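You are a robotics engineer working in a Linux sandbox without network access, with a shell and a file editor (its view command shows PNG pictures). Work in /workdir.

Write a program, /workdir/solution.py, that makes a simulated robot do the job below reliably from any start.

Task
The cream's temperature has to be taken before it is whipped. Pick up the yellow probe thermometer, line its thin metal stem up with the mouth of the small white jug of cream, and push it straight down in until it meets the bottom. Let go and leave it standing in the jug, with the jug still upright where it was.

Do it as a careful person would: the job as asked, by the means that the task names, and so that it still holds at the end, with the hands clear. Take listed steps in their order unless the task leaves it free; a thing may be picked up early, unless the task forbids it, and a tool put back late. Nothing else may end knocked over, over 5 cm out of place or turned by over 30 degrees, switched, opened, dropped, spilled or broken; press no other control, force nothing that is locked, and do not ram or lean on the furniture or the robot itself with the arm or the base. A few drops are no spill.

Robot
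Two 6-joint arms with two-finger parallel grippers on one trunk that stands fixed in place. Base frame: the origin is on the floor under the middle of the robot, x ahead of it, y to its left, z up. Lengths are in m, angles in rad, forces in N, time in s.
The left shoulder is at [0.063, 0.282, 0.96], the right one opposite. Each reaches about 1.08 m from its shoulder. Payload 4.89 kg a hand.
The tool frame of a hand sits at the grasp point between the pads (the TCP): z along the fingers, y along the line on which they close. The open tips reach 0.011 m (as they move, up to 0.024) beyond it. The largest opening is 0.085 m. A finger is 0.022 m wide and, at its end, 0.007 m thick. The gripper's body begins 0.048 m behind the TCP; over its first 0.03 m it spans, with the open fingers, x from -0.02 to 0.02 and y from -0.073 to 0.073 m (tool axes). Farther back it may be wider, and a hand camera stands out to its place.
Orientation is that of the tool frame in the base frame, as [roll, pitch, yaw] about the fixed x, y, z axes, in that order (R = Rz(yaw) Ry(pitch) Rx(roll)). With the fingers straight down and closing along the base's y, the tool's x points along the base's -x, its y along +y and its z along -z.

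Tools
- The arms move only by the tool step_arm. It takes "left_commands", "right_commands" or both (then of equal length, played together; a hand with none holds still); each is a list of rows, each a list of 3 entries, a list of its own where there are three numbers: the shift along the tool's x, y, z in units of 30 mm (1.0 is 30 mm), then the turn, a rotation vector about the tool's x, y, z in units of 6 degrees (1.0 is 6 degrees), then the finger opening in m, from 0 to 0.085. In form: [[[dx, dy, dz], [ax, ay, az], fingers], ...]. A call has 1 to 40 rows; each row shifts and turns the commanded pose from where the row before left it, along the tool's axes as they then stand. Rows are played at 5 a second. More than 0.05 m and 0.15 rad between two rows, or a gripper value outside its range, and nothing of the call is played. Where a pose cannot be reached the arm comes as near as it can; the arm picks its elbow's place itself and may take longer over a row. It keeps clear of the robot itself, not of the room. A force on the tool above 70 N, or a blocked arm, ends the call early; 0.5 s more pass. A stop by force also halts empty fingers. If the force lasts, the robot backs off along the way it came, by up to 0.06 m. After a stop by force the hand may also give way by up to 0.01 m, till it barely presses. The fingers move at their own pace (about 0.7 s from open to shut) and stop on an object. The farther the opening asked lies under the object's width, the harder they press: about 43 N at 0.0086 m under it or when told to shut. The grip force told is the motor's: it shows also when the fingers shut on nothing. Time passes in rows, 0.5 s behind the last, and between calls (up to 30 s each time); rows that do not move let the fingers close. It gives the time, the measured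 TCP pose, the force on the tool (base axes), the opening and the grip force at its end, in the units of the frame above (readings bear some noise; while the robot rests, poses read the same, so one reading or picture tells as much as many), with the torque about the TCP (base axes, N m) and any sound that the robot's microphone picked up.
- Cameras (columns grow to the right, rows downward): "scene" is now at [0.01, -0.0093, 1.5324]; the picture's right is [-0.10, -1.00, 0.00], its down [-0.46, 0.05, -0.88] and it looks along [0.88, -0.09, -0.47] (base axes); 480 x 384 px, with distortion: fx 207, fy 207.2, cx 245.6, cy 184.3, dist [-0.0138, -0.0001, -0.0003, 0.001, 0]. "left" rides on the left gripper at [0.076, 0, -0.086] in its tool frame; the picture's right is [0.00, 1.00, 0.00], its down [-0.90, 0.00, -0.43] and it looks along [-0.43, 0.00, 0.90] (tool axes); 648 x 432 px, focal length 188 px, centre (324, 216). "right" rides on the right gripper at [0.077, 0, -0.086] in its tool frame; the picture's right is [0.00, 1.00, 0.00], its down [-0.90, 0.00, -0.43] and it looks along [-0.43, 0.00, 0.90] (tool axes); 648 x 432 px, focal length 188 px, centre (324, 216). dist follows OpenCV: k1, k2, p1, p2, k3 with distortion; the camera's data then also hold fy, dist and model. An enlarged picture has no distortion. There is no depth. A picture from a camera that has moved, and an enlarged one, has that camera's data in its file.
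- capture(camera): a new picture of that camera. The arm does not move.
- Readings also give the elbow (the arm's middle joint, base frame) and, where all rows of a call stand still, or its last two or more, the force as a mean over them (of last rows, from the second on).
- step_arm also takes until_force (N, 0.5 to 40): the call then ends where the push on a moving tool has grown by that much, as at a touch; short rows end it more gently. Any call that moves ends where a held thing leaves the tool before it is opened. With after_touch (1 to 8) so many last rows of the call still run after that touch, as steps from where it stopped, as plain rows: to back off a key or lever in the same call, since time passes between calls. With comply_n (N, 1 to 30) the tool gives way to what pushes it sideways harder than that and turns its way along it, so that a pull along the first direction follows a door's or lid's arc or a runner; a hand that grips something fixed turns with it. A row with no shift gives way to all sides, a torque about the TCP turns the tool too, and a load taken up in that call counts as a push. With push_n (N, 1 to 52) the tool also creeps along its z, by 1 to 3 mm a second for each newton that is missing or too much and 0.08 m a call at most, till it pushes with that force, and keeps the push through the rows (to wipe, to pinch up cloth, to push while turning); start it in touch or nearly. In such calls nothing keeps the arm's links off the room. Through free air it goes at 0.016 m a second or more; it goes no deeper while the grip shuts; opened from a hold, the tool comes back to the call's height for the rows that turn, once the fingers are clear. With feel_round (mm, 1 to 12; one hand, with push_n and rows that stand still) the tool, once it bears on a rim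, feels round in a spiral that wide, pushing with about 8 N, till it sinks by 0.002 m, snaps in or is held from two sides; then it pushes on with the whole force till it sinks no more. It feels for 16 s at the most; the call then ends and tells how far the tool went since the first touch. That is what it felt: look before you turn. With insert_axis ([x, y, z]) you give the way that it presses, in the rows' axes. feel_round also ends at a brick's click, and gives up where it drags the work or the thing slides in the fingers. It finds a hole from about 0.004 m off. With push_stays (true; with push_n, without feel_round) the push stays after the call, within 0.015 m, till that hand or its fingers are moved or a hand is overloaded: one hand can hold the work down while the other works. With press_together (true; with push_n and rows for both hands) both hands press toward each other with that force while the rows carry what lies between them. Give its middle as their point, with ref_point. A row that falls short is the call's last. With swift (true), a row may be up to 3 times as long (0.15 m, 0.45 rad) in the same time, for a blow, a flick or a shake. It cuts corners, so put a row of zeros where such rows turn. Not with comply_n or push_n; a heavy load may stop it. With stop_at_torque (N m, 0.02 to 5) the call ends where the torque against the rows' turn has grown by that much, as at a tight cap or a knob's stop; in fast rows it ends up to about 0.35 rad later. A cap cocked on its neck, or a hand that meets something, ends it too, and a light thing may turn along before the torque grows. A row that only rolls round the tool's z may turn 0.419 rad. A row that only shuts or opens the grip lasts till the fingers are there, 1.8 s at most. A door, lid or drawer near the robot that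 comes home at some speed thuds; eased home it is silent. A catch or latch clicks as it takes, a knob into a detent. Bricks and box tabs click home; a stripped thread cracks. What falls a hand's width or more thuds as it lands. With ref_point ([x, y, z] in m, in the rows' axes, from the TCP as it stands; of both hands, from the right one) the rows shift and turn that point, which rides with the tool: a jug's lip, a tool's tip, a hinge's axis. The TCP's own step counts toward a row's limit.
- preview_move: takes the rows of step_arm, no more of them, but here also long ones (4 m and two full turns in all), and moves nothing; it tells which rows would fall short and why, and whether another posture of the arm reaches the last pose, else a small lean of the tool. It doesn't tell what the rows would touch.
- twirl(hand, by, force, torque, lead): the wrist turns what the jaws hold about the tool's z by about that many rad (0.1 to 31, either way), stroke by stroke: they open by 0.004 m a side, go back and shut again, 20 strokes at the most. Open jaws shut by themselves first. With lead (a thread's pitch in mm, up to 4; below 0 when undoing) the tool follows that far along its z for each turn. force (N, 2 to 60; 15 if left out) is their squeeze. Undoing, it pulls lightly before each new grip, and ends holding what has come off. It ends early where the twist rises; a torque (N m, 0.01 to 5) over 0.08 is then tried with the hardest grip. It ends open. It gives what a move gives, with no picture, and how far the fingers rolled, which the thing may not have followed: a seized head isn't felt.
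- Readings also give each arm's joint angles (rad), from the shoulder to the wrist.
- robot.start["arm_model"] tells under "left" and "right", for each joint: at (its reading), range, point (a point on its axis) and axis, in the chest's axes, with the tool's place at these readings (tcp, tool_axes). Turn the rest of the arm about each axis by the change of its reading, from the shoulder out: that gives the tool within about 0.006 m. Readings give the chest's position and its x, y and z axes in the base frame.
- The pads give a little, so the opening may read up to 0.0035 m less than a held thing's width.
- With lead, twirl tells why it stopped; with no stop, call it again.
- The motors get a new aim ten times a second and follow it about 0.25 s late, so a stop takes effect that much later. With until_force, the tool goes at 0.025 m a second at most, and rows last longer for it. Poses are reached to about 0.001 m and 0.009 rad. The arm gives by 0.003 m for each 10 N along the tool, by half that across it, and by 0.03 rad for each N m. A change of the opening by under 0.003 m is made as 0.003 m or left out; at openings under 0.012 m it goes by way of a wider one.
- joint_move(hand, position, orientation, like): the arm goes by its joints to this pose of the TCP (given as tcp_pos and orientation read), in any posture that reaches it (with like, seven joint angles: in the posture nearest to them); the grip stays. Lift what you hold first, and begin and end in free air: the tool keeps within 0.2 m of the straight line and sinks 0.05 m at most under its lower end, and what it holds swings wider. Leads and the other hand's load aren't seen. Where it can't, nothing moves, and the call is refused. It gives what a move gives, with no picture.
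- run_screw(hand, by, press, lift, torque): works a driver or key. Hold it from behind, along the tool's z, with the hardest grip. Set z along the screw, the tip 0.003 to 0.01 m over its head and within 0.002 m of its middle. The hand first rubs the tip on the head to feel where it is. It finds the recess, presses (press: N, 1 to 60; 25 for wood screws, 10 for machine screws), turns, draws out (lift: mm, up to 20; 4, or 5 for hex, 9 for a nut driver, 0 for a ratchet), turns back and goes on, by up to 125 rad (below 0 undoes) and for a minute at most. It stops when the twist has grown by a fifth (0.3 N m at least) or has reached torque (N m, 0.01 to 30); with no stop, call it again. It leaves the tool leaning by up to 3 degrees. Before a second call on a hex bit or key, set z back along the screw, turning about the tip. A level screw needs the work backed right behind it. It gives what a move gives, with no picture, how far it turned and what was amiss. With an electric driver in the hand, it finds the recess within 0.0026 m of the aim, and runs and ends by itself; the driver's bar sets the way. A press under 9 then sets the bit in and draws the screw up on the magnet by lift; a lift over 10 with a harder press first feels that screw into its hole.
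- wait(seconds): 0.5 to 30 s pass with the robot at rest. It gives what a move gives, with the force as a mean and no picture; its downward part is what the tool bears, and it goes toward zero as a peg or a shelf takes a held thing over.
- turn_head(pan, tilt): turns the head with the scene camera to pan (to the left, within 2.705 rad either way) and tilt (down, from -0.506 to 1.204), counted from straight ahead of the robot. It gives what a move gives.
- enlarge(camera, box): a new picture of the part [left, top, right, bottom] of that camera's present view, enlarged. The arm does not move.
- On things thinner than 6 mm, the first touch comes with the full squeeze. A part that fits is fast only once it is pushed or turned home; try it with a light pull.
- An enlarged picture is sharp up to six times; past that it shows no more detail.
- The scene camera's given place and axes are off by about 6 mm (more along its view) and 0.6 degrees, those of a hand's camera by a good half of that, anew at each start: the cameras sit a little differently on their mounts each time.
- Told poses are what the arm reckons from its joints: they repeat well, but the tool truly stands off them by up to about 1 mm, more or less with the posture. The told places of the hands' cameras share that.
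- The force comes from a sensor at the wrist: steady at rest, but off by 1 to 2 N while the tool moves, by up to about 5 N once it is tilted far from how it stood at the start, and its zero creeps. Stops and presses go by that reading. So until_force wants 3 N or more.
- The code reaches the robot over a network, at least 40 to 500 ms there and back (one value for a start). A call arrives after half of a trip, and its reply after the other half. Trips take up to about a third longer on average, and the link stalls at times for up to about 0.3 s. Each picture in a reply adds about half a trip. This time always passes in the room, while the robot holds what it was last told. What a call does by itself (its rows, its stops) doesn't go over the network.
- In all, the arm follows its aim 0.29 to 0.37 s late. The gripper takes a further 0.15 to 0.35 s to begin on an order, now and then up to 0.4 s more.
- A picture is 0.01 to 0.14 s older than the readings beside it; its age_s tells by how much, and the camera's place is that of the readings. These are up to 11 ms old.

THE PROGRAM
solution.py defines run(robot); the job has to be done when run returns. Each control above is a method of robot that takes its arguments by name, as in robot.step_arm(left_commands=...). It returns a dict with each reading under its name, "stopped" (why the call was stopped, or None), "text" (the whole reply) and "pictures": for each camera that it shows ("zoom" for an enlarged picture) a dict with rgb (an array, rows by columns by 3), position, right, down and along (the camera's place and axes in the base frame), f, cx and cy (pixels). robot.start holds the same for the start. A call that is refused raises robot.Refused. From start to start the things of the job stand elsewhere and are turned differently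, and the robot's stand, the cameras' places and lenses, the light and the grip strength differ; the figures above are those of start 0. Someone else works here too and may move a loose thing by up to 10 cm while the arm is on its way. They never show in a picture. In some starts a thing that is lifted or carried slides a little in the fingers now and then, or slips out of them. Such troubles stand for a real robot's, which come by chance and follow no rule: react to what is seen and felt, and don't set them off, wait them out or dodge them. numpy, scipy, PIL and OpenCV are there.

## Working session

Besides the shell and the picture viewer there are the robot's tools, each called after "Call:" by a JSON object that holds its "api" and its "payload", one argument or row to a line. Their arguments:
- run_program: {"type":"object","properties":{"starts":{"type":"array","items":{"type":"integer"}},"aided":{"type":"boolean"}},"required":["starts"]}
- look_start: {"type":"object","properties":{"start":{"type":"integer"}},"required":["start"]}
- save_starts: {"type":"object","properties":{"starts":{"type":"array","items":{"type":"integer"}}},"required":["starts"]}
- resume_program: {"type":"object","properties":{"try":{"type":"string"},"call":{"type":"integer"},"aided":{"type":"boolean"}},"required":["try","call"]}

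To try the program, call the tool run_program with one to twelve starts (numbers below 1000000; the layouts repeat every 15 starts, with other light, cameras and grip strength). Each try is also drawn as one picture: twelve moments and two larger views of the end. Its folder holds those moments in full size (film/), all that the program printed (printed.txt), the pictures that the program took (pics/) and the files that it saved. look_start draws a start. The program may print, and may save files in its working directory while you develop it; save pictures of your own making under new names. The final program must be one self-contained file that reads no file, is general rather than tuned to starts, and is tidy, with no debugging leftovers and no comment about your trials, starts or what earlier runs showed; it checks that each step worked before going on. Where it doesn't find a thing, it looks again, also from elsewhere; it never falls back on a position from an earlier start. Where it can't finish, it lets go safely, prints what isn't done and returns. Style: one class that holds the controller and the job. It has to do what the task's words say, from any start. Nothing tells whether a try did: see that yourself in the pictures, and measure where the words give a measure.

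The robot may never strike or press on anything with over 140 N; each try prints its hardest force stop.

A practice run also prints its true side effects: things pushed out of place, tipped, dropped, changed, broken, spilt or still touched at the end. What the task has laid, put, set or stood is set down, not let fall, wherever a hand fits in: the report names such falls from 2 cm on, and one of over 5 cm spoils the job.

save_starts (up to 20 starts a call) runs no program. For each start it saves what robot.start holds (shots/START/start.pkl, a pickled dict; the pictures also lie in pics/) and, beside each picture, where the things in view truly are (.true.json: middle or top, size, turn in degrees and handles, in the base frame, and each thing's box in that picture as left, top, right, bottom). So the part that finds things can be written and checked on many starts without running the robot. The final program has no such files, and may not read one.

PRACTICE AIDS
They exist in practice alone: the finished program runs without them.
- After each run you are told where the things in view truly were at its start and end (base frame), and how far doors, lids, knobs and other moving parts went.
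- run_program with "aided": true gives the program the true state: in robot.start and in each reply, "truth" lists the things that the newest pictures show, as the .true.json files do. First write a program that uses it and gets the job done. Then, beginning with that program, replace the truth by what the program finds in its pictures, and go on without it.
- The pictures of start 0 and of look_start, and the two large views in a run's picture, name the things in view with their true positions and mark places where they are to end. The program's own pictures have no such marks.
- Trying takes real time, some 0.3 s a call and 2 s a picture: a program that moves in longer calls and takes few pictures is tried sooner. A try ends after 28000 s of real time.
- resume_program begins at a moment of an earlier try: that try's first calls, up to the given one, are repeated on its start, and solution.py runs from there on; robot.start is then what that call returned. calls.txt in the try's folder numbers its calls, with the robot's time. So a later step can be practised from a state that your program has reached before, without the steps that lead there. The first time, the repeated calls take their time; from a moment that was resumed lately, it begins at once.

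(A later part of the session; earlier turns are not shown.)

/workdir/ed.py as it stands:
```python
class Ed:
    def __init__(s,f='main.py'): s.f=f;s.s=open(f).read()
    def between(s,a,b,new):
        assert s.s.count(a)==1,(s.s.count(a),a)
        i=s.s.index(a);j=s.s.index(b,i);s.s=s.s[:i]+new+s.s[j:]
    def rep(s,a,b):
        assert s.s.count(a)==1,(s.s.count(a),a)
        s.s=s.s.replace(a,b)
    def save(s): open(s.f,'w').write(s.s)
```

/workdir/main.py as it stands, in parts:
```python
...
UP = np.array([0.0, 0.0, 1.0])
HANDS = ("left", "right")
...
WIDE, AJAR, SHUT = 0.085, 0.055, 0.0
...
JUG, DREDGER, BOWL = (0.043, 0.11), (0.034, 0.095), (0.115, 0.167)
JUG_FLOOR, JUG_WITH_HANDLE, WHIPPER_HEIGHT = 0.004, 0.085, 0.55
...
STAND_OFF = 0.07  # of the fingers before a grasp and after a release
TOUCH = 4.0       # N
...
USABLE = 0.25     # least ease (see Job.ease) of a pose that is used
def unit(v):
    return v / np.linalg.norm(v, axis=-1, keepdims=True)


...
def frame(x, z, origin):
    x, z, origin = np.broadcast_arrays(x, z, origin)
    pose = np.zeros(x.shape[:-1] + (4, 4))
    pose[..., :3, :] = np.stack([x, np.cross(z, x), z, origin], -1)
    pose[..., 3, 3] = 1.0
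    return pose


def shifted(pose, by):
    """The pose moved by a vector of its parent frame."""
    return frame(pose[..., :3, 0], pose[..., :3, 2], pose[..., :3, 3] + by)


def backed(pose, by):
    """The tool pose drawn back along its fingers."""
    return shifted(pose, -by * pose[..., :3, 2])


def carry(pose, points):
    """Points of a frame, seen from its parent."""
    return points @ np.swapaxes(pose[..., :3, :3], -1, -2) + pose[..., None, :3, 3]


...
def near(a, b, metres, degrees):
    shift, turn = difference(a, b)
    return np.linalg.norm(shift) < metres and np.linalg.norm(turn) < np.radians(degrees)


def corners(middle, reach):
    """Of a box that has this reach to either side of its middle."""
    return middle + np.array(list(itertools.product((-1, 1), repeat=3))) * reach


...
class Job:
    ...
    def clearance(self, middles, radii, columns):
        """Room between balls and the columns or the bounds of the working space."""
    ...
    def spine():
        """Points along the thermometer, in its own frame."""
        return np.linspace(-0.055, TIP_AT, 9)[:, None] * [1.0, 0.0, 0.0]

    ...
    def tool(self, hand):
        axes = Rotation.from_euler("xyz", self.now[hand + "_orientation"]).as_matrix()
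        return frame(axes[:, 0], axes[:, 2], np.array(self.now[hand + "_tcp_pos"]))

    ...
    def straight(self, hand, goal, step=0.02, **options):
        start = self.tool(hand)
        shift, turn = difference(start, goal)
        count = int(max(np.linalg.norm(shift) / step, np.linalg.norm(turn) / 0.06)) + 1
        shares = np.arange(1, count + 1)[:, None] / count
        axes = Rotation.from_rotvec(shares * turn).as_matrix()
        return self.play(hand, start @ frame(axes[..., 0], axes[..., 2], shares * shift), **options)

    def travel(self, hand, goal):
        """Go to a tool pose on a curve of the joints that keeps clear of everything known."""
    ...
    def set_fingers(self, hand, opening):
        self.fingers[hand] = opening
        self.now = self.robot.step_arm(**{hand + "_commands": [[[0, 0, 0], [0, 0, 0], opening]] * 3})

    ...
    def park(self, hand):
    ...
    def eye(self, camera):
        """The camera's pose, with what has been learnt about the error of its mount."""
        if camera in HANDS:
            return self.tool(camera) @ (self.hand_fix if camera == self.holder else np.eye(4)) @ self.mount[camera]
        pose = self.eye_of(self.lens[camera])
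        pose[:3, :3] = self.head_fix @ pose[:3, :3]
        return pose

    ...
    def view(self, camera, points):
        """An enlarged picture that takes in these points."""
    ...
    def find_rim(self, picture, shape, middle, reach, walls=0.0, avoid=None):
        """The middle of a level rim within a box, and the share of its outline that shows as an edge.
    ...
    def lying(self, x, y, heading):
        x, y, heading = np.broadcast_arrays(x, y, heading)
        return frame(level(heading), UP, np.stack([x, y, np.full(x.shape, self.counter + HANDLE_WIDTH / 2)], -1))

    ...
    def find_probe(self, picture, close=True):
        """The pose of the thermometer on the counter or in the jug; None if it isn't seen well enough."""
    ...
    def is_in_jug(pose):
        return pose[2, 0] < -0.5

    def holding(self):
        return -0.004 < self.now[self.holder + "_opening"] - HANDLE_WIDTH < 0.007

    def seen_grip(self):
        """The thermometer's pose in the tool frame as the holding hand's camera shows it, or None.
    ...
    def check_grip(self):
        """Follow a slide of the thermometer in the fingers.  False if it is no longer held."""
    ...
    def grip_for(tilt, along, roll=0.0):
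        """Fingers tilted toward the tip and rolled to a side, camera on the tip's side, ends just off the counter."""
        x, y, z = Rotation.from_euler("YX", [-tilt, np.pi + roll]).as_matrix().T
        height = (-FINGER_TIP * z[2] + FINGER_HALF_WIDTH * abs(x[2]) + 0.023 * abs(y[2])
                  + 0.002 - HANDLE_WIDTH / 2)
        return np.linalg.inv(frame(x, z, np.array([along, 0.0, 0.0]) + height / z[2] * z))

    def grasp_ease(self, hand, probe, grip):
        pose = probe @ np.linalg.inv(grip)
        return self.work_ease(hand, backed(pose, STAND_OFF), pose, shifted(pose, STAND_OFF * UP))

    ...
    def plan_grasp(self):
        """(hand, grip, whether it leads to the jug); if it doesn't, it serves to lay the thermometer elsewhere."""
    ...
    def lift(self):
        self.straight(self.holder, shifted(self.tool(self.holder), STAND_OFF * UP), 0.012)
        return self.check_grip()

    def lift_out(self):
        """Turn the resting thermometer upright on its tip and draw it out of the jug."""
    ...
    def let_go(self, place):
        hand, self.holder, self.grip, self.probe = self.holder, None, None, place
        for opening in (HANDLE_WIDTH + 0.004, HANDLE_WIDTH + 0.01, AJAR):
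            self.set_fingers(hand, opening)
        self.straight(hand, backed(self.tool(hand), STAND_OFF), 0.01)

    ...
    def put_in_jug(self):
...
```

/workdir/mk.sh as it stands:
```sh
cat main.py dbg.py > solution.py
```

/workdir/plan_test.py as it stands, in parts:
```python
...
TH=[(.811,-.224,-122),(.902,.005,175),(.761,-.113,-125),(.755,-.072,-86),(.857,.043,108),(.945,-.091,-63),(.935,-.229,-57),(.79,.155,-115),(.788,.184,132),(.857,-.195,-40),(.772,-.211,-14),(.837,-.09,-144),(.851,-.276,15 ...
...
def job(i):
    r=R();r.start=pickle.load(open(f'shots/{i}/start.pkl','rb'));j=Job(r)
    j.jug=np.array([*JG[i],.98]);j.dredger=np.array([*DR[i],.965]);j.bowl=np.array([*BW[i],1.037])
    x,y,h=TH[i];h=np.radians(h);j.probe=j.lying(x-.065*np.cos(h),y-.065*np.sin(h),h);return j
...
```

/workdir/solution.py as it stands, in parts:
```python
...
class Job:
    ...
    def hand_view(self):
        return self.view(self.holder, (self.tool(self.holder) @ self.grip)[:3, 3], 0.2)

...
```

```bash
cd /workdir && python3 - <<'EOF'
from ed import Ed
e=Ed()
e.between('''        firsts = []
''','''        for _, hand, grip in sorted(firsts''','''        firsts = []
        for roll in ((0,), (-10, 10), (-20, 20)):
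            firsts += self.first_grips(roll)
''')
e.between('''        firsts = []
''','''        raise RuntimeError("no hand reaches the thermometer")''','''        for rolls in ((0,), (-10, 10), (-20, 20)):
            for hand, grip in self.first_grips(rolls)[:8]:
                if self.plan_lay_down(hand, grip, finals)[0] > -5:
                    return hand, grip, False
''')
e.rep('''    def plan_lay_down(self, hand, grip, finals):''','''    def first_grips(self, rolls):
        """(hand, grip) of the grips that can take the thermometer where it lies, the best first."""
        choices = [(tilt, along, roll, way) for tilt in range(-55, 56, 5) for along in (-0.012, 0.012, 0.035, -0.035)
                   for roll in rolls for way in (1, -1) if way * tilt > -35]
        grips = np.array([np.diag([way, way, 1.0, 1.0]) @ self.grip_for(np.radians(tilt), along, np.radians(roll))
                          for tilt, along, roll, way in choices])
        awkward = np.abs(choices) @ [0.006, 2.0, 0.0, 0.0]
        options = []
        for hand in HANDS:
            ease = self.grasp_ease(hand, self.probe, grips)
            options += [(min(e, 0.8) - a, hand, grip) for e, a, grip in zip(ease, awkward, grips) if e > USABLE]
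        return [option[1:] for option in sorted(options, key=lambda option: -option[0])]

    def plan_lay_down(self, hand, grip, finals):''')
e.between('    def pick_up(self, hand, grip):','    def lift(self):','''    def still_there(self, hand, metres, degrees):
        """Look from the hand whether the thermometer is where it was thought, and take its pose from that look."""
        seen = self.find_probe(self.view(hand, carry(self.probe, corners([0.02, 0.0, 0.0], [0.15, 0.1, 0.0]))))
        if seen is None:
            return False
        axis, face = seen[:3, 0], self.probe[:3, 2]
        seen = frame(axis, unit(face - (face @ axis) * axis + 1e-9), seen[:3, 3])
        if not near(self.probe, seen, metres, degrees):
            return False
        self.probe = seen
        return True

    def pick_up(self, hand, grip):
        """Grasp the thermometer and lift it.  False if it wasn't where it was thought, or isn't held."""
        in_jug = self.is_in_jug(self.probe)
        self.park(HANDS[hand == "left"])
        self.fingers[hand] = AJAR
        if not (self.travel(hand, backed(self.probe @ np.linalg.inv(grip), STAND_OFF))
                and self.still_there(hand, 0.025, 12)):
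            return False
        goal = self.probe @ np.linalg.inv(grip)
        self.straight(hand, backed(goal, STAND_OFF - 0.01))
        if (self.straight(hand, backed(goal, 0.0 if in_jug else 0.005), 0.006, until_force=TOUCH)
                and (in_jug or self.feel_counter(hand, goal)) and self.still_there(hand, 0.01, 8)):
            self.set_fingers(hand, SHUT)
            if self.learn_grip(hand, in_jug):
                self.probe = None
                return self.lift_out() if in_jug else self.lift()
            self.holder = self.grip = None
            self.set_fingers(hand, AJAR)
        self.straight(hand, backed(self.tool(hand), STAND_OFF))
        return False

    def feel_counter(self, hand, goal):
        """Touch the counter with the open fingers and rise by what they will reach down in shutting."""
        if self.straight(hand, shifted(goal, -0.016 * UP), 0.002, until_force=TOUCH):
            return False
        height = self.tool(hand)[2, 3] - goal[2, 3] + 0.0055 - 0.0115 * abs(goal[2, 1])
        return abs(height) < 0.008 and self.straight(hand, shifted(goal, height * UP), 0.004)

    def learn_grip(self, hand, in_jug):
        """Note how the handle sits between the shut pads.  False if it isn't there.

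        On the counter its pose is known better than the camera can tell, so the camera is set by it.
        """
        grip = np.linalg.inv(self.tool(hand)) @ self.probe
        axis = unit(grip[:3, 0] * [1, 0, 1])
        self.grip = frame(axis, unit(np.cross(axis, grip[:3, 1])), grip[:3, 3] * [1, 0, 1])
        self.holder, self.hand_fix = hand, np.eye(4)
        seen = self.seen_grip() if self.holding() else None
        if seen is None or not near(self.grip, seen, 0.025, 12):
            return False
        if in_jug:
            self.grip = seen
        else:
            self.hand_fix = self.grip @ np.linalg.inv(seen)
        return True

''')
e.between('''        picture = self.hand_view() if self.holding() else None''','''            if share > 0.35:''','''        if not self.check_grip():
            return False
        tip = carry(self.tool(hand) @ self.grip, self.spine())[-1]
        if touched and abs(tip[2] - self.counter - JUG_FLOOR) < 0.01:
            mouth = np.array([*tip[:2], self.jug[2]])
            picture = self.view(hand, corners(mouth, [0.06, 0.06, 0.0]))
            rim, share = self.find_rim(picture, JUG, mouth, [0.024, 0.024, 0.006])
''')
e.rep('''        self.let_go(way[-1])
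        return True
''','''        self.let_go(way[-1])
        self.left_standing = way[-1]
        return True
''')
e.rep("if self.pushed_home and self.probe is not None and","if self.left_standing is not None and self.probe is not None and")
e.rep("if self.pushed_home and self.is_in_jug(self.probe):","if self.left_standing is not None and self.is_in_jug(self.probe):")
e.rep("            self.pushed_home = False\n","            self.left_standing = None\n")
e.rep("self.pushed_home = self.put_in_jug()","self.put_in_jug()")
e.save()
EOF
python3 plan_test.py
cat > cover.py <<'EOF'
from plan_test import *
import sys
from multiprocessing import Pool
def one(a):
    i,k=a;rng=np.random.default_rng(i*100+k);j=job(i)
    for _ in range(50):
        x,y,h=TH[i];d=rng.uniform(.04,.1);an=rng.uniform(0,6.283);h=np.radians(h+rng.uniform(-15,15));x+=d*np.cos(an);y+=d*np.sin(an)
        j.probe=j.lying(x-.065*np.cos(h),y-.065*np.sin(h),h);sp=carry(j.probe,j.spine())
        cols=[[*j.jug[:2],.06,1],[*j.dredger[:2],.04,1],[*j.bowl[:2],.115,1]]
        if j.clearance(sp,0.012,cols).min()>0.01 and j.probe[0,3]>0.68: break
    t=time.time()
    try:
        hd,g,d=j.plan_grasp();s='direct' if d else 'roll%.0f'%abs(np.degrees(np.arcsin(g[2,1]/np.hypot(g[2,1],g[1,1]))))
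    except RuntimeError as e: s='FAIL'
    return i,s,j.probe[:2,3].round(3),round(np.degrees(h)),round(time.time()-t,1)
if __name__=='__main__':
    res=Pool(8).map(one,[(i,k) for i in range(15) for k in range(12)])
    import collections
    print(collections.Counter(r[1] for r in res),max(r[-1] for r in res))
    for r in res:
        if r[1]=='FAIL': print(r)
EOF
nproc; OMP_NUM_THREADS=1 python3 cover.py
```

```text
0 right tilt 5 along -0.013 way 1 ease 0.78 push 0.54 240 180 0.3
1 right tilt -30 along 0.021 way -1 ease 0.55 RELAY 0.77 at [ 0.798 -0.1  ] -90 -> right tilt 12 along -0.015 way 1 True push 0.87 218 180 0.9
2 right tilt 5 along -0.013 way 1 ease 0.79 push 0.54 240 180 0.3
3 left tilt 12 along 0.009 way 1 ease 0.61 push 0.54 158 180 0.3
4 left tilt -25 along -0.028 way 1 ease 0.76 RELAY 1.01 at [ 0.798 -0.   ] 60 -> left tilt 20 along -0.018 way 1 True push 1.05 172 180 0.9
5 left tilt 30 along 0.026 way 1 ease 0.40 RELAY 0.99 at [0.898 0.15 ] -60 -> left tilt 20 along -0.018 way 1 True push 1.05 120 180 1.0
6 right tilt 30 along -0.021 way 1 ease 1.00 push 1.01 225 255 0.3
7 left tilt -15 along 0.039 way 1 ease 0.78 RELAY 1.01 at [0.768 0.15 ] -75 -> left tilt 20 along -0.018 way 1 True push 1.02 150 165 0.8
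8 left tilt 12 along 0.009 way 1 ease 0.49 push 0.43 232 180 0.3
9 right tilt 20 along 0.006 way 1 ease 0.79 push 0.88 218 180 0.3
10 left tilt 20 along -0.018 way 1 ease 1.00 push 1.05 128 180 0.3
11 right tilt -5 along 0.036 way 1 ease 0.79 RELAY 1.01 at [ 0.808 -0.   ] -105 -> left tilt 30 along -0.021 way 1 True push 1.01 142 105 0.8
12 right tilt -30 along 0.044 way 1 ease 0.47 RELAY 0.71 at [ 0.808 -0.05 ] -105 -> left tilt 20 along 0.006 way 1 True push 0.88 150 180 0.9
13 left tilt 20 along -0.018 way 1 ease 0.50 push 0.96 180 105 0.2
14 right tilt 0 along -0.012 way 1 ease 0.81 RELAY 0.87 at [ 0.818 -0.1  ] -45 -> left tilt 20 along -0.018 way 1 True push 0.92 172 90 0.7
2
Counter({'direct': 88, 'roll0': 67, 'FAIL': 10, 'roll10': 9, 'roll20': 6}) 2.0
(5, 'FAIL', array([0.873, 0.005]), -64, 1.5)
(5, 'FAIL', array([ 0.854, -0.006]), -72, 1.5)
(5, 'FAIL', array([0.831, 0.001]), -70, 1.5)
(7, 'FAIL', array([0.872, 0.249]), -110, 1.4)
(7, 'FAIL', array([0.871, 0.215]), -103, 1.8)
(12, 'FAIL', array([ 0.928, -0.351]), 152, 1.3)
(12, 'FAIL', array([ 0.914, -0.354]), 172, 0.9)
(12, 'FAIL', array([ 0.957, -0.355]), 147, 1.1)
(14, 'FAIL', array([ 0.856, -0.321]), 28, 1.0)
(14, 'FAIL', array([ 0.814, -0.342]), 25, 1.1)
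```

```bash
cd /workdir && sh mk.sh && cat > lg.sh <<'EOF'
grep -v "enlarge {'camera': 'scene'\|find_leaning\|< travel.*True" $1/printed.txt | sed -E "s/'box': \[[^]]*\]//; s/STOP stopped in row ([0-9]+) \((left|right) hand\): the force on the tool changed.*/TOUCH\1/; s/\{'camera': '(left|right)', \}/\1/" | cut -c1-${2:-190}
EOF
```

```text
(no output)
```

Call:
{"api": "run_program", "payload": {
  "starts": [0,10,4,1,5,12],
  "aided": true
}}

```text
start 0: the program ran to its end; ended at 160 s after 98 calls; force stops 0; side effects: none; picture: runs/020_start0/film.png
truly, at the start (base frame, m): probe thermometer middle [0.811, -0.224, 0.882], turned -122.0 degrees; cream jug top [0.7, 0.273, 0.874], turned -122.0 degrees; cream whipper whisk middle [0.801, -0.478, 1.192], turned to 0.0 degrees (shut 0.0, open 360.0); jug of cream middle [0.712, 0.292, 0.925], turned -122.0 degrees; whipper bowl middle [0.843, -0.493, 0.969], turned -90.0 degrees
truly, at the end (base frame, m): probe thermometer middle [0.73, 0.26, 0.982], turned 157.0 degrees; cream jug top [0.693, 0.275, 0.874], turned -121.0 degrees; cream whipper whisk middle [0.801, -0.478, 1.192], turned to 0.0 degrees (shut 0.0, open 360.0); jug of cream middle [0.705, 0.295, 0.925], turned -121.0 degrees
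truly, parts that move: cream whipper whisk turns from 0 (shut) to 360 (open) degrees: 0 at the start, 0 to 0 on the way, 0 at the end; cream whipper head turns from 0 (shut) to 55 (open) degrees: 55 at the start, 55 to 55 on the way, 55 at the end
P[0.0107 0.0002 0.0309|x 0.776 0.000 0.630|z 0.63 0.00 -0.78]  
  < check_grip  = True  grip P[0.0107 0.0002 0.0309|x 0.776 0.000 0.630|z 0.63 0.00 -0.78]
  #84 enlarge {'camera': 'left', 'box': [198, 26, 420, 174]} TH [0.703, 0.274, 1.004] yaw 172.0 tilt 89 ft [0.874, 1.134] ; JUG [0.7, 0.273, 0.874]
  < find_rim ((0.0430, 0.1100), [0.7002 0.2768 0.98  ]) = ([0.6953 0.2765 0.9759], 0.6345)  
  #85 t=140.2 left 3 rows -> [0.6891 0.2805 1.0921] F[-1.1  0.3  9.6] op 0.0241 
  #86 t=141.1 left 1 rows -> [0.6894 0.2805 1.0921] F[-1.7  0.5 10. ] op 0.0241 
< push_in  = True  
> rest_on_rim (2.7489)
  #87 t=142.0 left 1 rows -> [0.6858 0.2812 1.0916] F[-0.7 -0.1 10.6] op 0.0241 
  #88 t=147.4 left 23 rows -> [0.7611 0.2494 1.0659] F[ 0.6 -0.4  8.3] op 0.0241 
  #89 t=149.3 left 3 rows -> [0.7611 0.2492 1.0659] F[-0.6  0.1  1.5] op 0.0281 
  #90 t=151.1 left 3 rows -> [0.7611 0.2492 1.0659] F[-0.1  0.1  1.7] op 0.0340 
  #91 t=152.8 left 3 rows -> [0.761  0.2492 1.0659] F[-0.5  0.   1.5] op 0.0548 
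  #92 t=154.9 left 7 rows -> [0.7421 0.2578 1.129 ] F[ 0.4 -0.3  1. ] op 0.0548 
< rest_on_rim  = True  
> survey ()
  #93 t=159.5 left 17 rows -> [0.379  0.4297 1.1978] F[ 0.2 -0.2  0.8] op 0.0847 
  < travel (left, P[0.3800 0.4300 1.2000|x -1.000 0.000 0.000|z -0.00 -0.00 -1.00]) = True  
  #94 capture {'camera': 'scene'} TH [0.73, 0.26, 0.982] yaw 157.0 tilt 56 ft [0.868, 1.097] ; JUG [0.693, 0.275, 0.874]
  #95 enlarge {'camera': 'scene', 'box': [108, 142, 219, 231]} TH [0.73, 0.26, 0.982] yaw 157.0 tilt 56 ft [0.868, 1.097] ; JUG [0.693, 0.275, 0.874]
  #96 enlarge {'camera': 'scene', 'box': [179, 142, 289, 230]} TH [0.73, 0.26, 0.982] yaw 157.0 tilt 56 ft [0.868, 1.097] ; JUG [0.693, 0.275, 0.874]
  #97 enlarge {'camera': 'scene', 'box': [253, 142, 363, 230]} TH [0.73, 0.26, 0.982] yaw 157.0 tilt 56 ft [0.868, 1.097] ; JUG [0.693, 0.275, 0.874]
  #98 enlarge {'camera': 'scene', 'box': [308, 142, 419, 231]} TH [0.73, 0.26, 0.982] yaw 157.0 tilt 56 ft [0.868, 1.097] ; JUG [0.693, 0.275, 0.874]
  < find_rim ((0.0430, 0.1100), [0.93 0.1  0.98]) = ([0.6964 0.2777 0.98  ], 0.6915)  
  < find_rim ((0.0340, 0.0950), [0.95  0.05  0.965]) = ([1.0667 0.03   0.965 ], 0.9345) (0.8s) 
  < find_rim ((0.1150, 0.1670), [ 0.9   -0.45   1.037]) = ([ 0.8593 -0.4964  1.037 ], 0.5930)  
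  < find_leaning  = (P[0.7705 0.2493 1.0386|x -0.500 0.216 -0.839|z 0.79 -0.28 -0.54], 0.9663)  
< survey  = pic (2.1s) 
Done: the thermometer stands on the bottom of the jug, resting against its rim.

start 10: the program ran to its end; ended at 100 s after 51 calls; force stops 0; side effects: none; picture: runs/020_start10/film.png
truly, at the start (base frame, m): probe thermometer middle [0.772, -0.211, 0.882], turned -14.0 degrees; cream jug top [0.867, 0.072, 0.874], turned 152.0 degrees; cream whipper whisk middle [0.801, -0.478, 1.192], turned to 0.0 degrees (shut 0.0, open 360.0); whipper bowl middle [0.843, -0.493, 0.969], turned -90.0 degrees; jug of cream middle [0.887, 0.061, 0.925], turned 152.0 degrees; cream whipper middle [0.895, -0.512, 0.987], turned -110.0 degrees; cream whipper head middle [0.972, -0.54, 1.239], turned to 55.0 degrees (shut 0.0, open 55.0)
truly, at the end (base frame, m): probe thermometer middle [0.887, 0.044, 0.982], turned 126.0 degrees; cream jug top [0.863, 0.077, 0.874], turned 153.0 degrees; cream whipper whisk middle [0.801, -0.478, 1.192], turned to 0.0 degrees (shut 0.0, open 360.0)
truly, parts that move: cream whipper whisk turns from 0 (shut) to 360 (open) degrees: 0 at the start, 0 to 0 on the way, 0 at the end; cream whipper head turns from 0 (shut) to 55 (open) degrees: 55 at the start, 55 to 55 on the way, 55 at the end
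110 -0.0001 0.0193|x 0.939 -0.000 0.344|z 0.34 0.00 -0.94]  
  < check_grip  = True  grip P[0.0111 0.0000 0.0191|x 0.940 0.000 0.342|z 0.34 0.00 -0.94]
  #37 enlarge {'camera': 'left', 'box': [202, 0, 479, 184]} TH [0.87, 0.073, 1.004] yaw -12.0 tilt 91 ft [0.874, 1.134] ; JUG [0.867, 0.072, 0.874]
  < find_rim ((0.0430, 0.1100), [0.8707 0.0734 0.98  ]) = ([0.8612 0.0789 0.9837], 0.7178)  
  #38 t=76.4 left 3 rows -> [0.8591 0.0854 1.09  ] F[ 3.8 -2.3  7.6] op 0.0240 
  #39 t=77.4 left 1 rows -> [0.8594 0.0851 1.09  ] F[ 2.7 -1.8  8.2] op 0.0240 
< push_in  = True  
> rest_on_rim (2.2253)
  #40 t=78.4 left 1 rows -> [0.8627 0.0819 1.0903] F[ 3.4 -2.9  8.5] op 0.0240 
  #41 t=83.8 left 23 rows -> [0.9054 0.0205 1.061 ] F[ 2.7 -1.7  4.7] op 0.0240 
  #42 t=86.5 left 3 rows -> [0.9055 0.0204 1.0609] F[ 1.9 -1.   0.7] op 0.0279 
  #43 t=88.1 left 3 rows -> [0.9055 0.0204 1.0609] F[ 1.9 -1.1  0.8] op 0.0341 
  #44 t=89.9 left 3 rows -> [0.9055 0.0204 1.0609] F[ 2.1 -1.   0.7] op 0.0552 
  #45 t=92.1 left 7 rows -> [0.8806 0.0534 1.1156] F[ 2.  -1.2  0.1] op 0.0552 
< rest_on_rim  = True  
> survey ()
  #46 t=98.6 left 26 rows -> [0.3781 0.4285 1.2018] F[ 0.3 -0.3  0.3] op 0.0851 
  < travel (left, P[0.3800 0.4300 1.2000|x -1.000 0.000 0.000|z -0.00 -0.00 -1.00]) = True  
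  #47 capture {'camera': 'scene'} TH [0.887, 0.044, 0.982] yaw 126.0 tilt 55 ft [0.868, 1.096] ; JUG [0.863, 0.077, 0.874]
  #48 enlarge {'camera': 'scene', 'box': [97, 142, 216, 237]} TH [0.887, 0.044, 0.982] yaw 126.0 tilt 55 ft [0.868, 1.096] ; JUG [0.863, 0.077, 0.874]
  #49 enlarge {'camera': 'scene', 'box': [173, 142, 291, 236]} TH [0.887, 0.044, 0.982] yaw 126.0 tilt 55 ft [0.868, 1.096] ; JUG [0.863, 0.077, 0.874]
  #50 enlarge {'camera': 'scene', 'box': [253, 142, 371, 236]} TH [0.887, 0.044, 0.982] yaw 126.0 tilt 55 ft [0.868, 1.096] ; JUG [0.863, 0.077, 0.874]
  #51 enlarge {'camera': 'scene', 'box': [311, 141, 430, 236]} TH [0.887, 0.044, 0.982] yaw 126.0 tilt 55 ft [0.868, 1.096] ; JUG [0.863, 0.077, 0.874]
  < find_rim ((0.0430, 0.1100), [0.93 0.1  0.98]) = ([0.8659 0.0786 0.98  ], 0.6922)  
  < find_rim ((0.0340, 0.0950), [0.95  0.05  0.965]) = ([ 1.0573 -0.2377  0.965 ], 0.7800) (0.8s) 
  < find_rim ((0.1150, 0.1670), [ 0.9   -0.45   1.037]) = ([ 0.8486 -0.499   1.037 ], 0.6748)  
  < find_leaning  = (P[0.9066 0.0156 1.0386|x -0.292 0.460 -0.839|z 0.26 -0.81 -0.53], 0.9618)  
< survey  = pic (2.1s) 
Done: the thermometer stands on the bottom of the jug, resting against its rim.

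start 4: the program ran to its end; ended at 225 s after 125 calls; force stops 0; side effects: none; picture: runs/020_start4/film.png
truly, at the start (base frame, m): probe thermometer middle [0.857, 0.043, 0.882], turned 108.0 degrees; cream jug top [0.799, 0.291, 0.874], turned 28.0 degrees; jug of cream middle [0.779, 0.28, 0.925], turned 28.0 degrees
truly, at the end (base frame, m): probe thermometer middle [0.83, 0.266, 0.982], turned 140.0 degrees; cream jug top [0.798, 0.292, 0.874], turned 28.0 degrees; cream whipper whisk middle [0.751, -0.478, 1.192], turned to 0.0 degrees (shut 0.0, open 360.0)
truly, parts that move: cream whipper whisk turns from 0 (shut) to 360 (open) degrees: 0 at the start, 0 to 0 on the way, 0 at the end
.322|z 0.32 -0.00 -0.95]  
  < check_grip  = True  grip P[0.0091 0.0001 0.0209|x 0.947 -0.000 0.322|z 0.32 -0.00 -0.95]
  #111 enlarge {'camera': 'right', 'box': [201, 0, 473, 181]} TH [0.798, 0.293, 1.004] yaw 28.0 tilt 90 ft [0.874, 1.134] ; JUG [0.799, 0.291, 0.874]
  < find_rim ((0.0430, 0.1100), [0.7961 0.2913 0.98  ]) = ([0.7991 0.2897 0.9786], 0.5935)  
  #112 t=202.1 right 4 rows -> [0.7854 0.282  1.0889] F[-0.3 -1.3  2.7] op 0.0240 
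  #113 t=203.0 right 1 rows -> [0.7857 0.2829 1.089 ] F[-0.7 -1.2  2.7] op 0.0240 
< push_in  = True  
> rest_on_rim (3.7961)
  #114 t=203.9 right 1 rows -> [0.7856 0.2782 1.0887] F[-0.8 -0.9  2.2] op 0.0240 
  #115 t=209.2 right 23 rows -> [0.8533 0.2266 1.0563] F[ 1.4 -1.9  3.8] op 0.0240 
  #116 t=211.5 right 3 rows -> [0.8541 0.2259 1.0559] F[ 0.  -0.9 -2. ] op 0.0281 
  #117 t=213.0 right 3 rows -> [0.8541 0.2259 1.0559] F[-0.2 -1.  -1.8] op 0.0340 
  #118 t=214.7 right 3 rows -> [0.8541 0.2259 1.0559] F[-0.1 -0.9 -1.7] op 0.0553 
  #119 t=217.0 right 8 rows -> [0.8121 0.1775 1.0817] F[ 0.5 -1.1 -2. ] op 0.0553 
< rest_on_rim  = True  
> survey ()
  #120 t=224.8 right 33 rows -> [ 0.3817 -0.4304  1.2003] F[-0.9  0.6 -0.2] op 0.0852 
  < travel (right, P[0.3800 -0.4300 1.2000|x -1.000 0.000 0.000|z -0.00 -0.00 -1.00]) = True  
  #121 capture {'camera': 'scene'} TH [0.83, 0.266, 0.982] yaw 140.0 tilt 83 ft [0.867, 1.098] ; JUG [0.798, 0.292, 0.874]
  #122 enlarge {'camera': 'scene', 'box': [111, 145, 218, 231]} TH [0.83, 0.266, 0.982] yaw 140.0 tilt 83 ft [0.867, 1.098] ; JUG [0.798, 0.292, 0.874]
  #123 enlarge {'camera': 'scene', 'box': [179, 145, 287, 231]} TH [0.83, 0.266, 0.982] yaw 140.0 tilt 83 ft [0.867, 1.098] ; JUG [0.798, 0.292, 0.874]
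  #124 enlarge {'camera': 'scene', 'box': [252, 145, 359, 230]} TH [0.83, 0.266, 0.982] yaw 140.0 tilt 83 ft [0.867, 1.098] ; JUG [0.798, 0.292, 0.874]
  #125 enlarge {'camera': 'scene', 'box': [305, 144, 412, 231]} TH [0.83, 0.266, 0.982] yaw 140.0 tilt 83 ft [0.867, 1.098] ; JUG [0.798, 0.292, 0.874]
  < find_rim ((0.0430, 0.1100), [0.93 0.1  0.98]) = ([0.7976 0.292  0.98  ], 0.7892)  
  < find_rim ((0.0340, 0.0950), [0.95  0.05  0.965]) = ([0.9945 0.067  0.965 ], 0.9479) (0.8s) 
  < find_rim ((0.1150, 0.1670), [ 0.9   -0.45   1.037]) = ([ 0.7824 -0.4918  1.037 ], 0.6323)  
  < find_leaning  = (P[0.8524 0.2410 1.0386|x -0.391 0.379 -0.839|z 0.67 -0.50 -0.54], 0.9586)  
< survey  = pic (2.3s) 
Done: the thermometer stands on the bottom of the jug, resting against its rim.

start 1: the program ran to its end; ended at 408 s after 178 calls; force stops 0; side effects: none; picture: runs/020_start1/film.png
truly, at the start (base frame, m): probe thermometer middle [0.902, 0.005, 0.882], turned 175.0 degrees; cream jug top [0.801, 0.14, 0.874], turned 137.0 degrees; jug of cream middle [0.818, 0.124, 0.925], turned 137.0 degrees; whipper bowl middle [0.893, -0.493, 0.969], turned -90.0 degrees
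truly, at the end (base frame, m): probe thermometer middle [0.794, -0.131, 0.882], turned 90.0 degrees; cream jug top [0.801, 0.14, 0.874], turned 137.0 degrees
truly, parts that move: cream whipper whisk turns from 0 (shut) to 360 (open) degrees: 0 at the start, 0 to 0 on the way, 0 at the end
.978 -0.000 0.208|z 0.21 0.00 -0.98]), (1.0350, left, P[0.0113 -0.0000 0.0210|x 0.940 -0.000 0.342|z 0.34 0.00 -0.94]), (0.8195, left, P[-0.0113 0.0000 0.0128|x 0.940 -0.000 0.342|z 0.34 0.00 -0.94]), (1.0350, left, P[0.0104 -0.0000 0.0243|x 0.866 -0.000 0.500|z 0.50 0.00 -0.87])))
  #165 t=377.5 left 30 rows -> [0.9453 0.1487 1.0652] F[ 0.4 -0.3 -1.2] op 0.0241 
  #166 t=384.2 left 30 rows -> [ 0.7925 -0.2032  0.9791] F[ 0.4  0.6 -1.5] op 0.0241 
  < travel (left, P[0.7915 -0.2027 0.9786|x -0.075 -0.871 0.485|z 0.13 -0.49 -0.86]) = True  
  #167 enlarge {'camera': 'left', 'box': [102, 133, 541, 426]} TH [0.795, -0.132, 0.963] yaw 90.0 tilt 9 ft [0.947, 0.979] ; JUG [0.801, 0.14, 0.874]
  #168 enlarge {'camera': 'left', 'box': [267, 157, 375, 229]} TH [0.795, -0.132, 0.963] yaw 90.0 tilt 9 ft [0.947, 0.978] ; JUG [0.801, 0.14, 0.874]
  < seen_grip  = P[-0.0162 -0.0010 0.0241|x -0.868 -0.001 -0.497|z 0.49 -0.15 -0.86]  
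  < check_grip  = True  grip P[-0.0162 -0.0010 0.0241|x -0.868 -0.001 -0.497|z 0.49 -0.15 -0.86]
  #169 t=386.7 left 5 rows -> [ 0.7901 -0.2023  0.9296] F[ 0.4  0.1 -1.2] op 0.0241 
  #170 enlarge {'camera': 'left', 'box': [105, 134, 537, 422]} TH [0.792, -0.131, 0.913] yaw 90.0 tilt 9 ft [0.898, 0.928] ; JUG [0.801, 0.14, 0.874]
  #171 enlarge {'camera': 'left', 'box': [267, 158, 376, 231]} TH [0.792, -0.131, 0.913] yaw 90.0 tilt 9 ft [0.898, 0.928] ; JUG [0.801, 0.14, 0.874]
  < seen_grip  = P[-0.0162 -0.0010 0.0242|x -0.870 -0.000 -0.494|z 0.49 -0.15 -0.86]  
  < check_grip  = True  grip P[-0.0162 -0.0010 0.0241|x -0.868 -0.001 -0.497|z 0.49 -0.15 -0.86]
  #172 t=388.5 left 2 rows -> [ 0.7914 -0.2013  0.9228] F[ 0.4  0.2 -0.9] op 0.0241 
  #173 t=392.4 left 13 rows -> [ 0.7911 -0.2016  0.9013] F[ 0.2  0.2 -0.1] op 0.0241 STOP stopped in row 13 (left hand): the force on the tool changed by as much as was asked; the 
  #174 t=394.2 left 3 rows -> [ 0.7905 -0.2018  0.9011] F[ 0.6 -0.2 -0.6] op 0.0279 
  #175 t=396.0 left 3 rows -> [ 0.7905 -0.2018  0.9011] F[ 0.8 -0.1 -0.6] op 0.0340 
  #176 t=397.8 left 3 rows -> [ 0.7905 -0.2018  0.9011] F[ 0.7 -0.1 -0.7] op 0.0551 
  #177 t=400.0 left 7 rows -> [ 0.7807 -0.1669  0.9606] F[-0.1  0.  -0.5] op 0.0551 
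< lay_down  = None (0.7s) 
#178 t=407.5 left 32 rows -> [0.3817 0.4302 1.2014] F[ 0.8 -0.3 -0.2] op 0.0853 
< travel (left, P[0.3800 0.4300 1.2000|x -1.000 0.000 0.000|z -0.00 -0.00 -1.00]) = True  
Not done: the thermometer was not left standing in the jug as asked (too many attempts failed).

start 5: the program ran to its end; ended at 171 s after 93 calls; force stops 0; side effects: none; picture: runs/020_start5/film.png
truly, at the start (base frame, m): probe thermometer middle [0.945, -0.091, 0.882], turned -63.0 degrees; jug of cream middle [0.756, 0.008, 0.925], turned -131.0 degrees
truly, at the end (base frame, m): probe thermometer middle [0.703, -0.004, 0.982], turned -2.0 degrees; cream jug top [0.743, -0.009, 0.874], turned -131.0 degrees
truly, parts that move: cream whipper whisk turns from 0 (shut) to 360 (open) degrees: 0 at the start, 0 to 0 on the way, 0 at the end
.0 tilt 90 ft [0.874, 1.134]
  #78 enlarge {'camera': 'left', 'box': [267, 127, 375, 199]} TH [0.741, -0.012, 1.004] yaw -34.0 tilt 90 ft [0.874, 1.134]
  < seen_grip  = P[0.0069 -0.0001 0.0290|x 0.778 0.000 0.629|z 0.63 0.00 -0.78]  
  < check_grip  = True  grip P[0.0070 -0.0001 0.0289|x 0.776 0.000 0.631|z 0.63 0.00 -0.78]
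  #79 enlarge {'camera': 'left', 'box': [197, 15, 448, 183]} TH [0.741, -0.012, 1.004] yaw -36.0 tilt 90 ft [0.874, 1.134]
  < find_rim ((0.0430, 0.1100), [ 0.7408 -0.0114  0.98  ]) = ([ 0.7408 -0.004   0.9844], 0.7373)  
  #80 t=147.7 left 3 rows -> [0.7404 0.0045 1.095 ] F[2.1 3.4 8.8] op 0.0240 
  #81 t=148.7 left 1 rows -> [0.7404 0.004  1.095 ] F[2.4 4.1 9.2] op 0.0240 
< push_in  = True  
> rest_on_rim (1.5708)
  #82 t=149.8 left 1 rows -> [0.7375 0.007  1.0947] F[2.  3.2 9. ] op 0.0240 
  #83 t=155.2 left 23 rows -> [0.6532 0.0141 1.0578] F[2.2 3.5 5.9] op 0.0240 
  #84 t=157.4 left 3 rows -> [0.6529 0.0141 1.0578] F[3.5 3.1 2.3] op 0.0285 
  #85 t=159.0 left 3 rows -> [0.6529 0.0141 1.0578] F[3.1 3.2 2.7] op 0.0344 
  #86 t=160.8 left 3 rows -> [0.6529 0.014  1.0578] F[3.3 3.1 2.5] op 0.0552 
  #87 t=163.3 left 8 rows -> [0.6295 0.0678 1.0933] F[2.6 2.6 2. ] op 0.0552 
< rest_on_rim  = True  
> survey ()
  #88 t=169.5 left 25 rows -> [0.3797 0.4294 1.2008] F[ 0.2 -0.5 -0.4] op 0.0851 
  < travel (left, P[0.3800 0.4300 1.2000|x -1.000 0.000 0.000|z -0.00 -0.00 -1.00]) = True  
  #89 capture {'camera': 'scene'} TH [0.703, -0.004, 0.982] yaw -2.0 tilt 91 ft [0.868, 1.097]
  #90 enlarge {'camera': 'scene', 'box': [67, 129, 208, 242]} TH [0.703, -0.004, 0.982] yaw -2.0 tilt 91 ft [0.868, 1.097]
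  #91 enlarge {'camera': 'scene', 'box': [157, 129, 297, 241]} TH [0.703, -0.004, 0.982] yaw -2.0 tilt 91 ft [0.868, 1.097]
  #92 enlarge {'camera': 'scene', 'box': [252, 129, 391, 241]} TH [0.703, -0.004, 0.982] yaw -2.0 tilt 91 ft [0.868, 1.097]
  #93 enlarge {'camera': 'scene', 'box': [321, 129, 460, 241]} TH [0.703, -0.004, 0.982] yaw -2.0 tilt 91 ft [0.868, 1.097]
  < find_rim ((0.0430, 0.1100), [0.93 0.1  0.98]) = ([ 0.7439 -0.0114  0.98  ], 0.6395)  
  < find_rim ((0.0340, 0.0950), [0.95  0.05  0.965]) = ([ 1.0927 -0.1882  0.965 ], 0.8522)  
  < find_rim ((0.1150, 0.1670), [ 0.9   -0.45   1.037]) = ([ 0.8823 -0.4476  1.037 ], 0.6525)  
  < find_leaning  = (P[0.6750 -0.0034 1.0386|x 0.544 -0.025 -0.839|z -0.84 -0.01 -0.54], 0.8195)  
< survey  = pic (1.9s) 
Done: the thermometer stands on the bottom of the jug, resting against its rim.

start 12: the program ran to its end; ended at 145 s after 56 calls; force stops 0; side effects: none; picture: runs/020_start12/film.png
truly, at the start (base frame, m): probe thermometer middle [0.851, -0.276, 0.882], turned 158.0 degrees; cream jug top [0.86, 0.163, 0.874], turned -139.0 degrees; jug of cream middle [0.877, 0.178, 0.925], turned -139.0 degrees; whipper bowl middle [0.843, -0.493, 0.969], turned -90.0 degrees
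truly, at the end (base frame, m): probe thermometer middle [0.934, -0.314, 0.882], turned 158.0 degrees; cream whipper whisk middle [0.801, -0.478, 1.192], turned to 0.0 degrees (shut 0.0, open 360.0)
truly, parts that move: cream whipper whisk turns from 0 (shut) to 360 (open) degrees: 0 at the start, 0 to 0 on the way, 0 at the end; cream whipper head turns from 0 (shut) to 55 (open) degrees: 55 at the start, 55 to 55 on the way, 55 at the end; cream whipper speed dial turns from 0 (shut) to 120 (open) degrees: 0 at the start, 0 to 0 on the way, 0 at the end
67, 432]} TH [0.934, -0.314, 0.882] yaw 158.0 tilt 0 ft [0.87, 0.894]
  < find_leaning  = (P[0.8658 0.0887 1.0386|x -0.070 0.540 -0.839|z 0.76 -0.52 -0.40], 0.0000)  
  < find_lying  = (P[1.0181 -0.3270 0.8820|x 0.997 0.071 0.000|z 0.00 0.00 1.00], 0.6559)  
  #47 t=113.7 right 4 rows -> [ 0.9056 -0.2671  0.9356] F[0.6 0.6 4.2] op 0.0552 
< pick_up  = False (0.8s) 
> survey ()
  #48 t=121.9 right 34 rows -> [ 0.3796 -0.4283  1.1986] F[ 0.  -0.2  0.5] op 0.0851 
  < travel (right, P[0.3800 -0.4300 1.2000|x -1.000 0.000 0.000|z -0.00 -0.00 -1.00]) = True  
  #49 capture {'camera': 'scene'} TH [0.934, -0.314, 0.882] yaw 158.0 tilt 0 ft [0.87, 0.894]
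  #50 enlarge {'camera': 'scene', 'box': [92, 136, 217, 237]} TH [0.934, -0.314, 0.882] yaw 158.0 tilt 0 ft [0.87, 0.894]
  #51 enlarge {'camera': 'scene', 'box': [172, 136, 297, 237]} TH [0.934, -0.314, 0.882] yaw 158.0 tilt 0 ft [0.87, 0.894]
  #52 enlarge {'camera': 'scene', 'box': [257, 136, 383, 237]} TH [0.934, -0.314, 0.882] yaw 158.0 tilt 0 ft [0.87, 0.894]
  #53 enlarge {'camera': 'scene', 'box': [319, 135, 447, 238]} TH [0.934, -0.314, 0.882] yaw 158.0 tilt 0 ft [0.87, 0.894]
  < find_rim ((0.0430, 0.1100), [0.93 0.1  0.98]) = ([0.8566 0.1633 0.98  ], 0.8679)  
  < find_rim ((0.0340, 0.0950), [0.95  0.05  0.965]) = ([ 1.0394 -0.2838  0.965 ], 0.7577) (0.7s) 
  < find_rim ((0.1150, 0.1670), [ 0.9   -0.45   1.037]) = ([ 0.8285 -0.4802  1.037 ], 0.5958)  
  < find_leaning  = (P[0.8372 0.0871 1.0386|x 0.141 0.526 -0.839|z -0.96 0.29 0.02], 0.0000)  
  < find_lying  = (P[0.9828 -0.3300 0.8820|x -0.928 0.372 0.000|z 0.00 0.00 1.00], 0.9673)  
  < stem_sign  = 0.5138  
< survey  = pic (2.0s) 
> measure_probe ()
  #54 t=135.1 left 39 rows -> [ 0.8766 -0.2446  1.0068] F[ 0.2 -0.4  1.2] op 0.0851 
  < travel (left, P[0.8773 -0.2443 1.0066|x -0.388 0.315 -0.866|z 0.67 -0.55 -0.50]) = True  
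  #55 enlarge {'camera': 'left', 'box': [91, 0, 648, 371]} TH [0.934, -0.314, 0.882] yaw 158.0 tilt 0 ft [0.87, 0.894]
  < find_leaning  = (P[0.9288 0.1674 1.0386|x -0.543 -0.041 -0.839|z 0.83 -0.20 -0.53], 0.0000)  
  < find_lying  = (P[0.9987 -0.3265 0.8820|x -0.986 0.170 0.000|z 0.00 0.00 1.00], 0.9417)  
  < stem_sign  = 0.0856  
< measure_probe  = None  
#56 t=145.1 left 39 rows -> [0.3822 0.4328 1.1971] F[-0.5  0.1  0.2] op 0.0851 
< travel (left, P[0.3800 0.4300 1.2000|x -1.000 0.000 0.000|z -0.00 -0.00 -1.00]) = True  
Not done: the thermometer was not left standing in the jug as asked (no hand reaches the thermometer).
```

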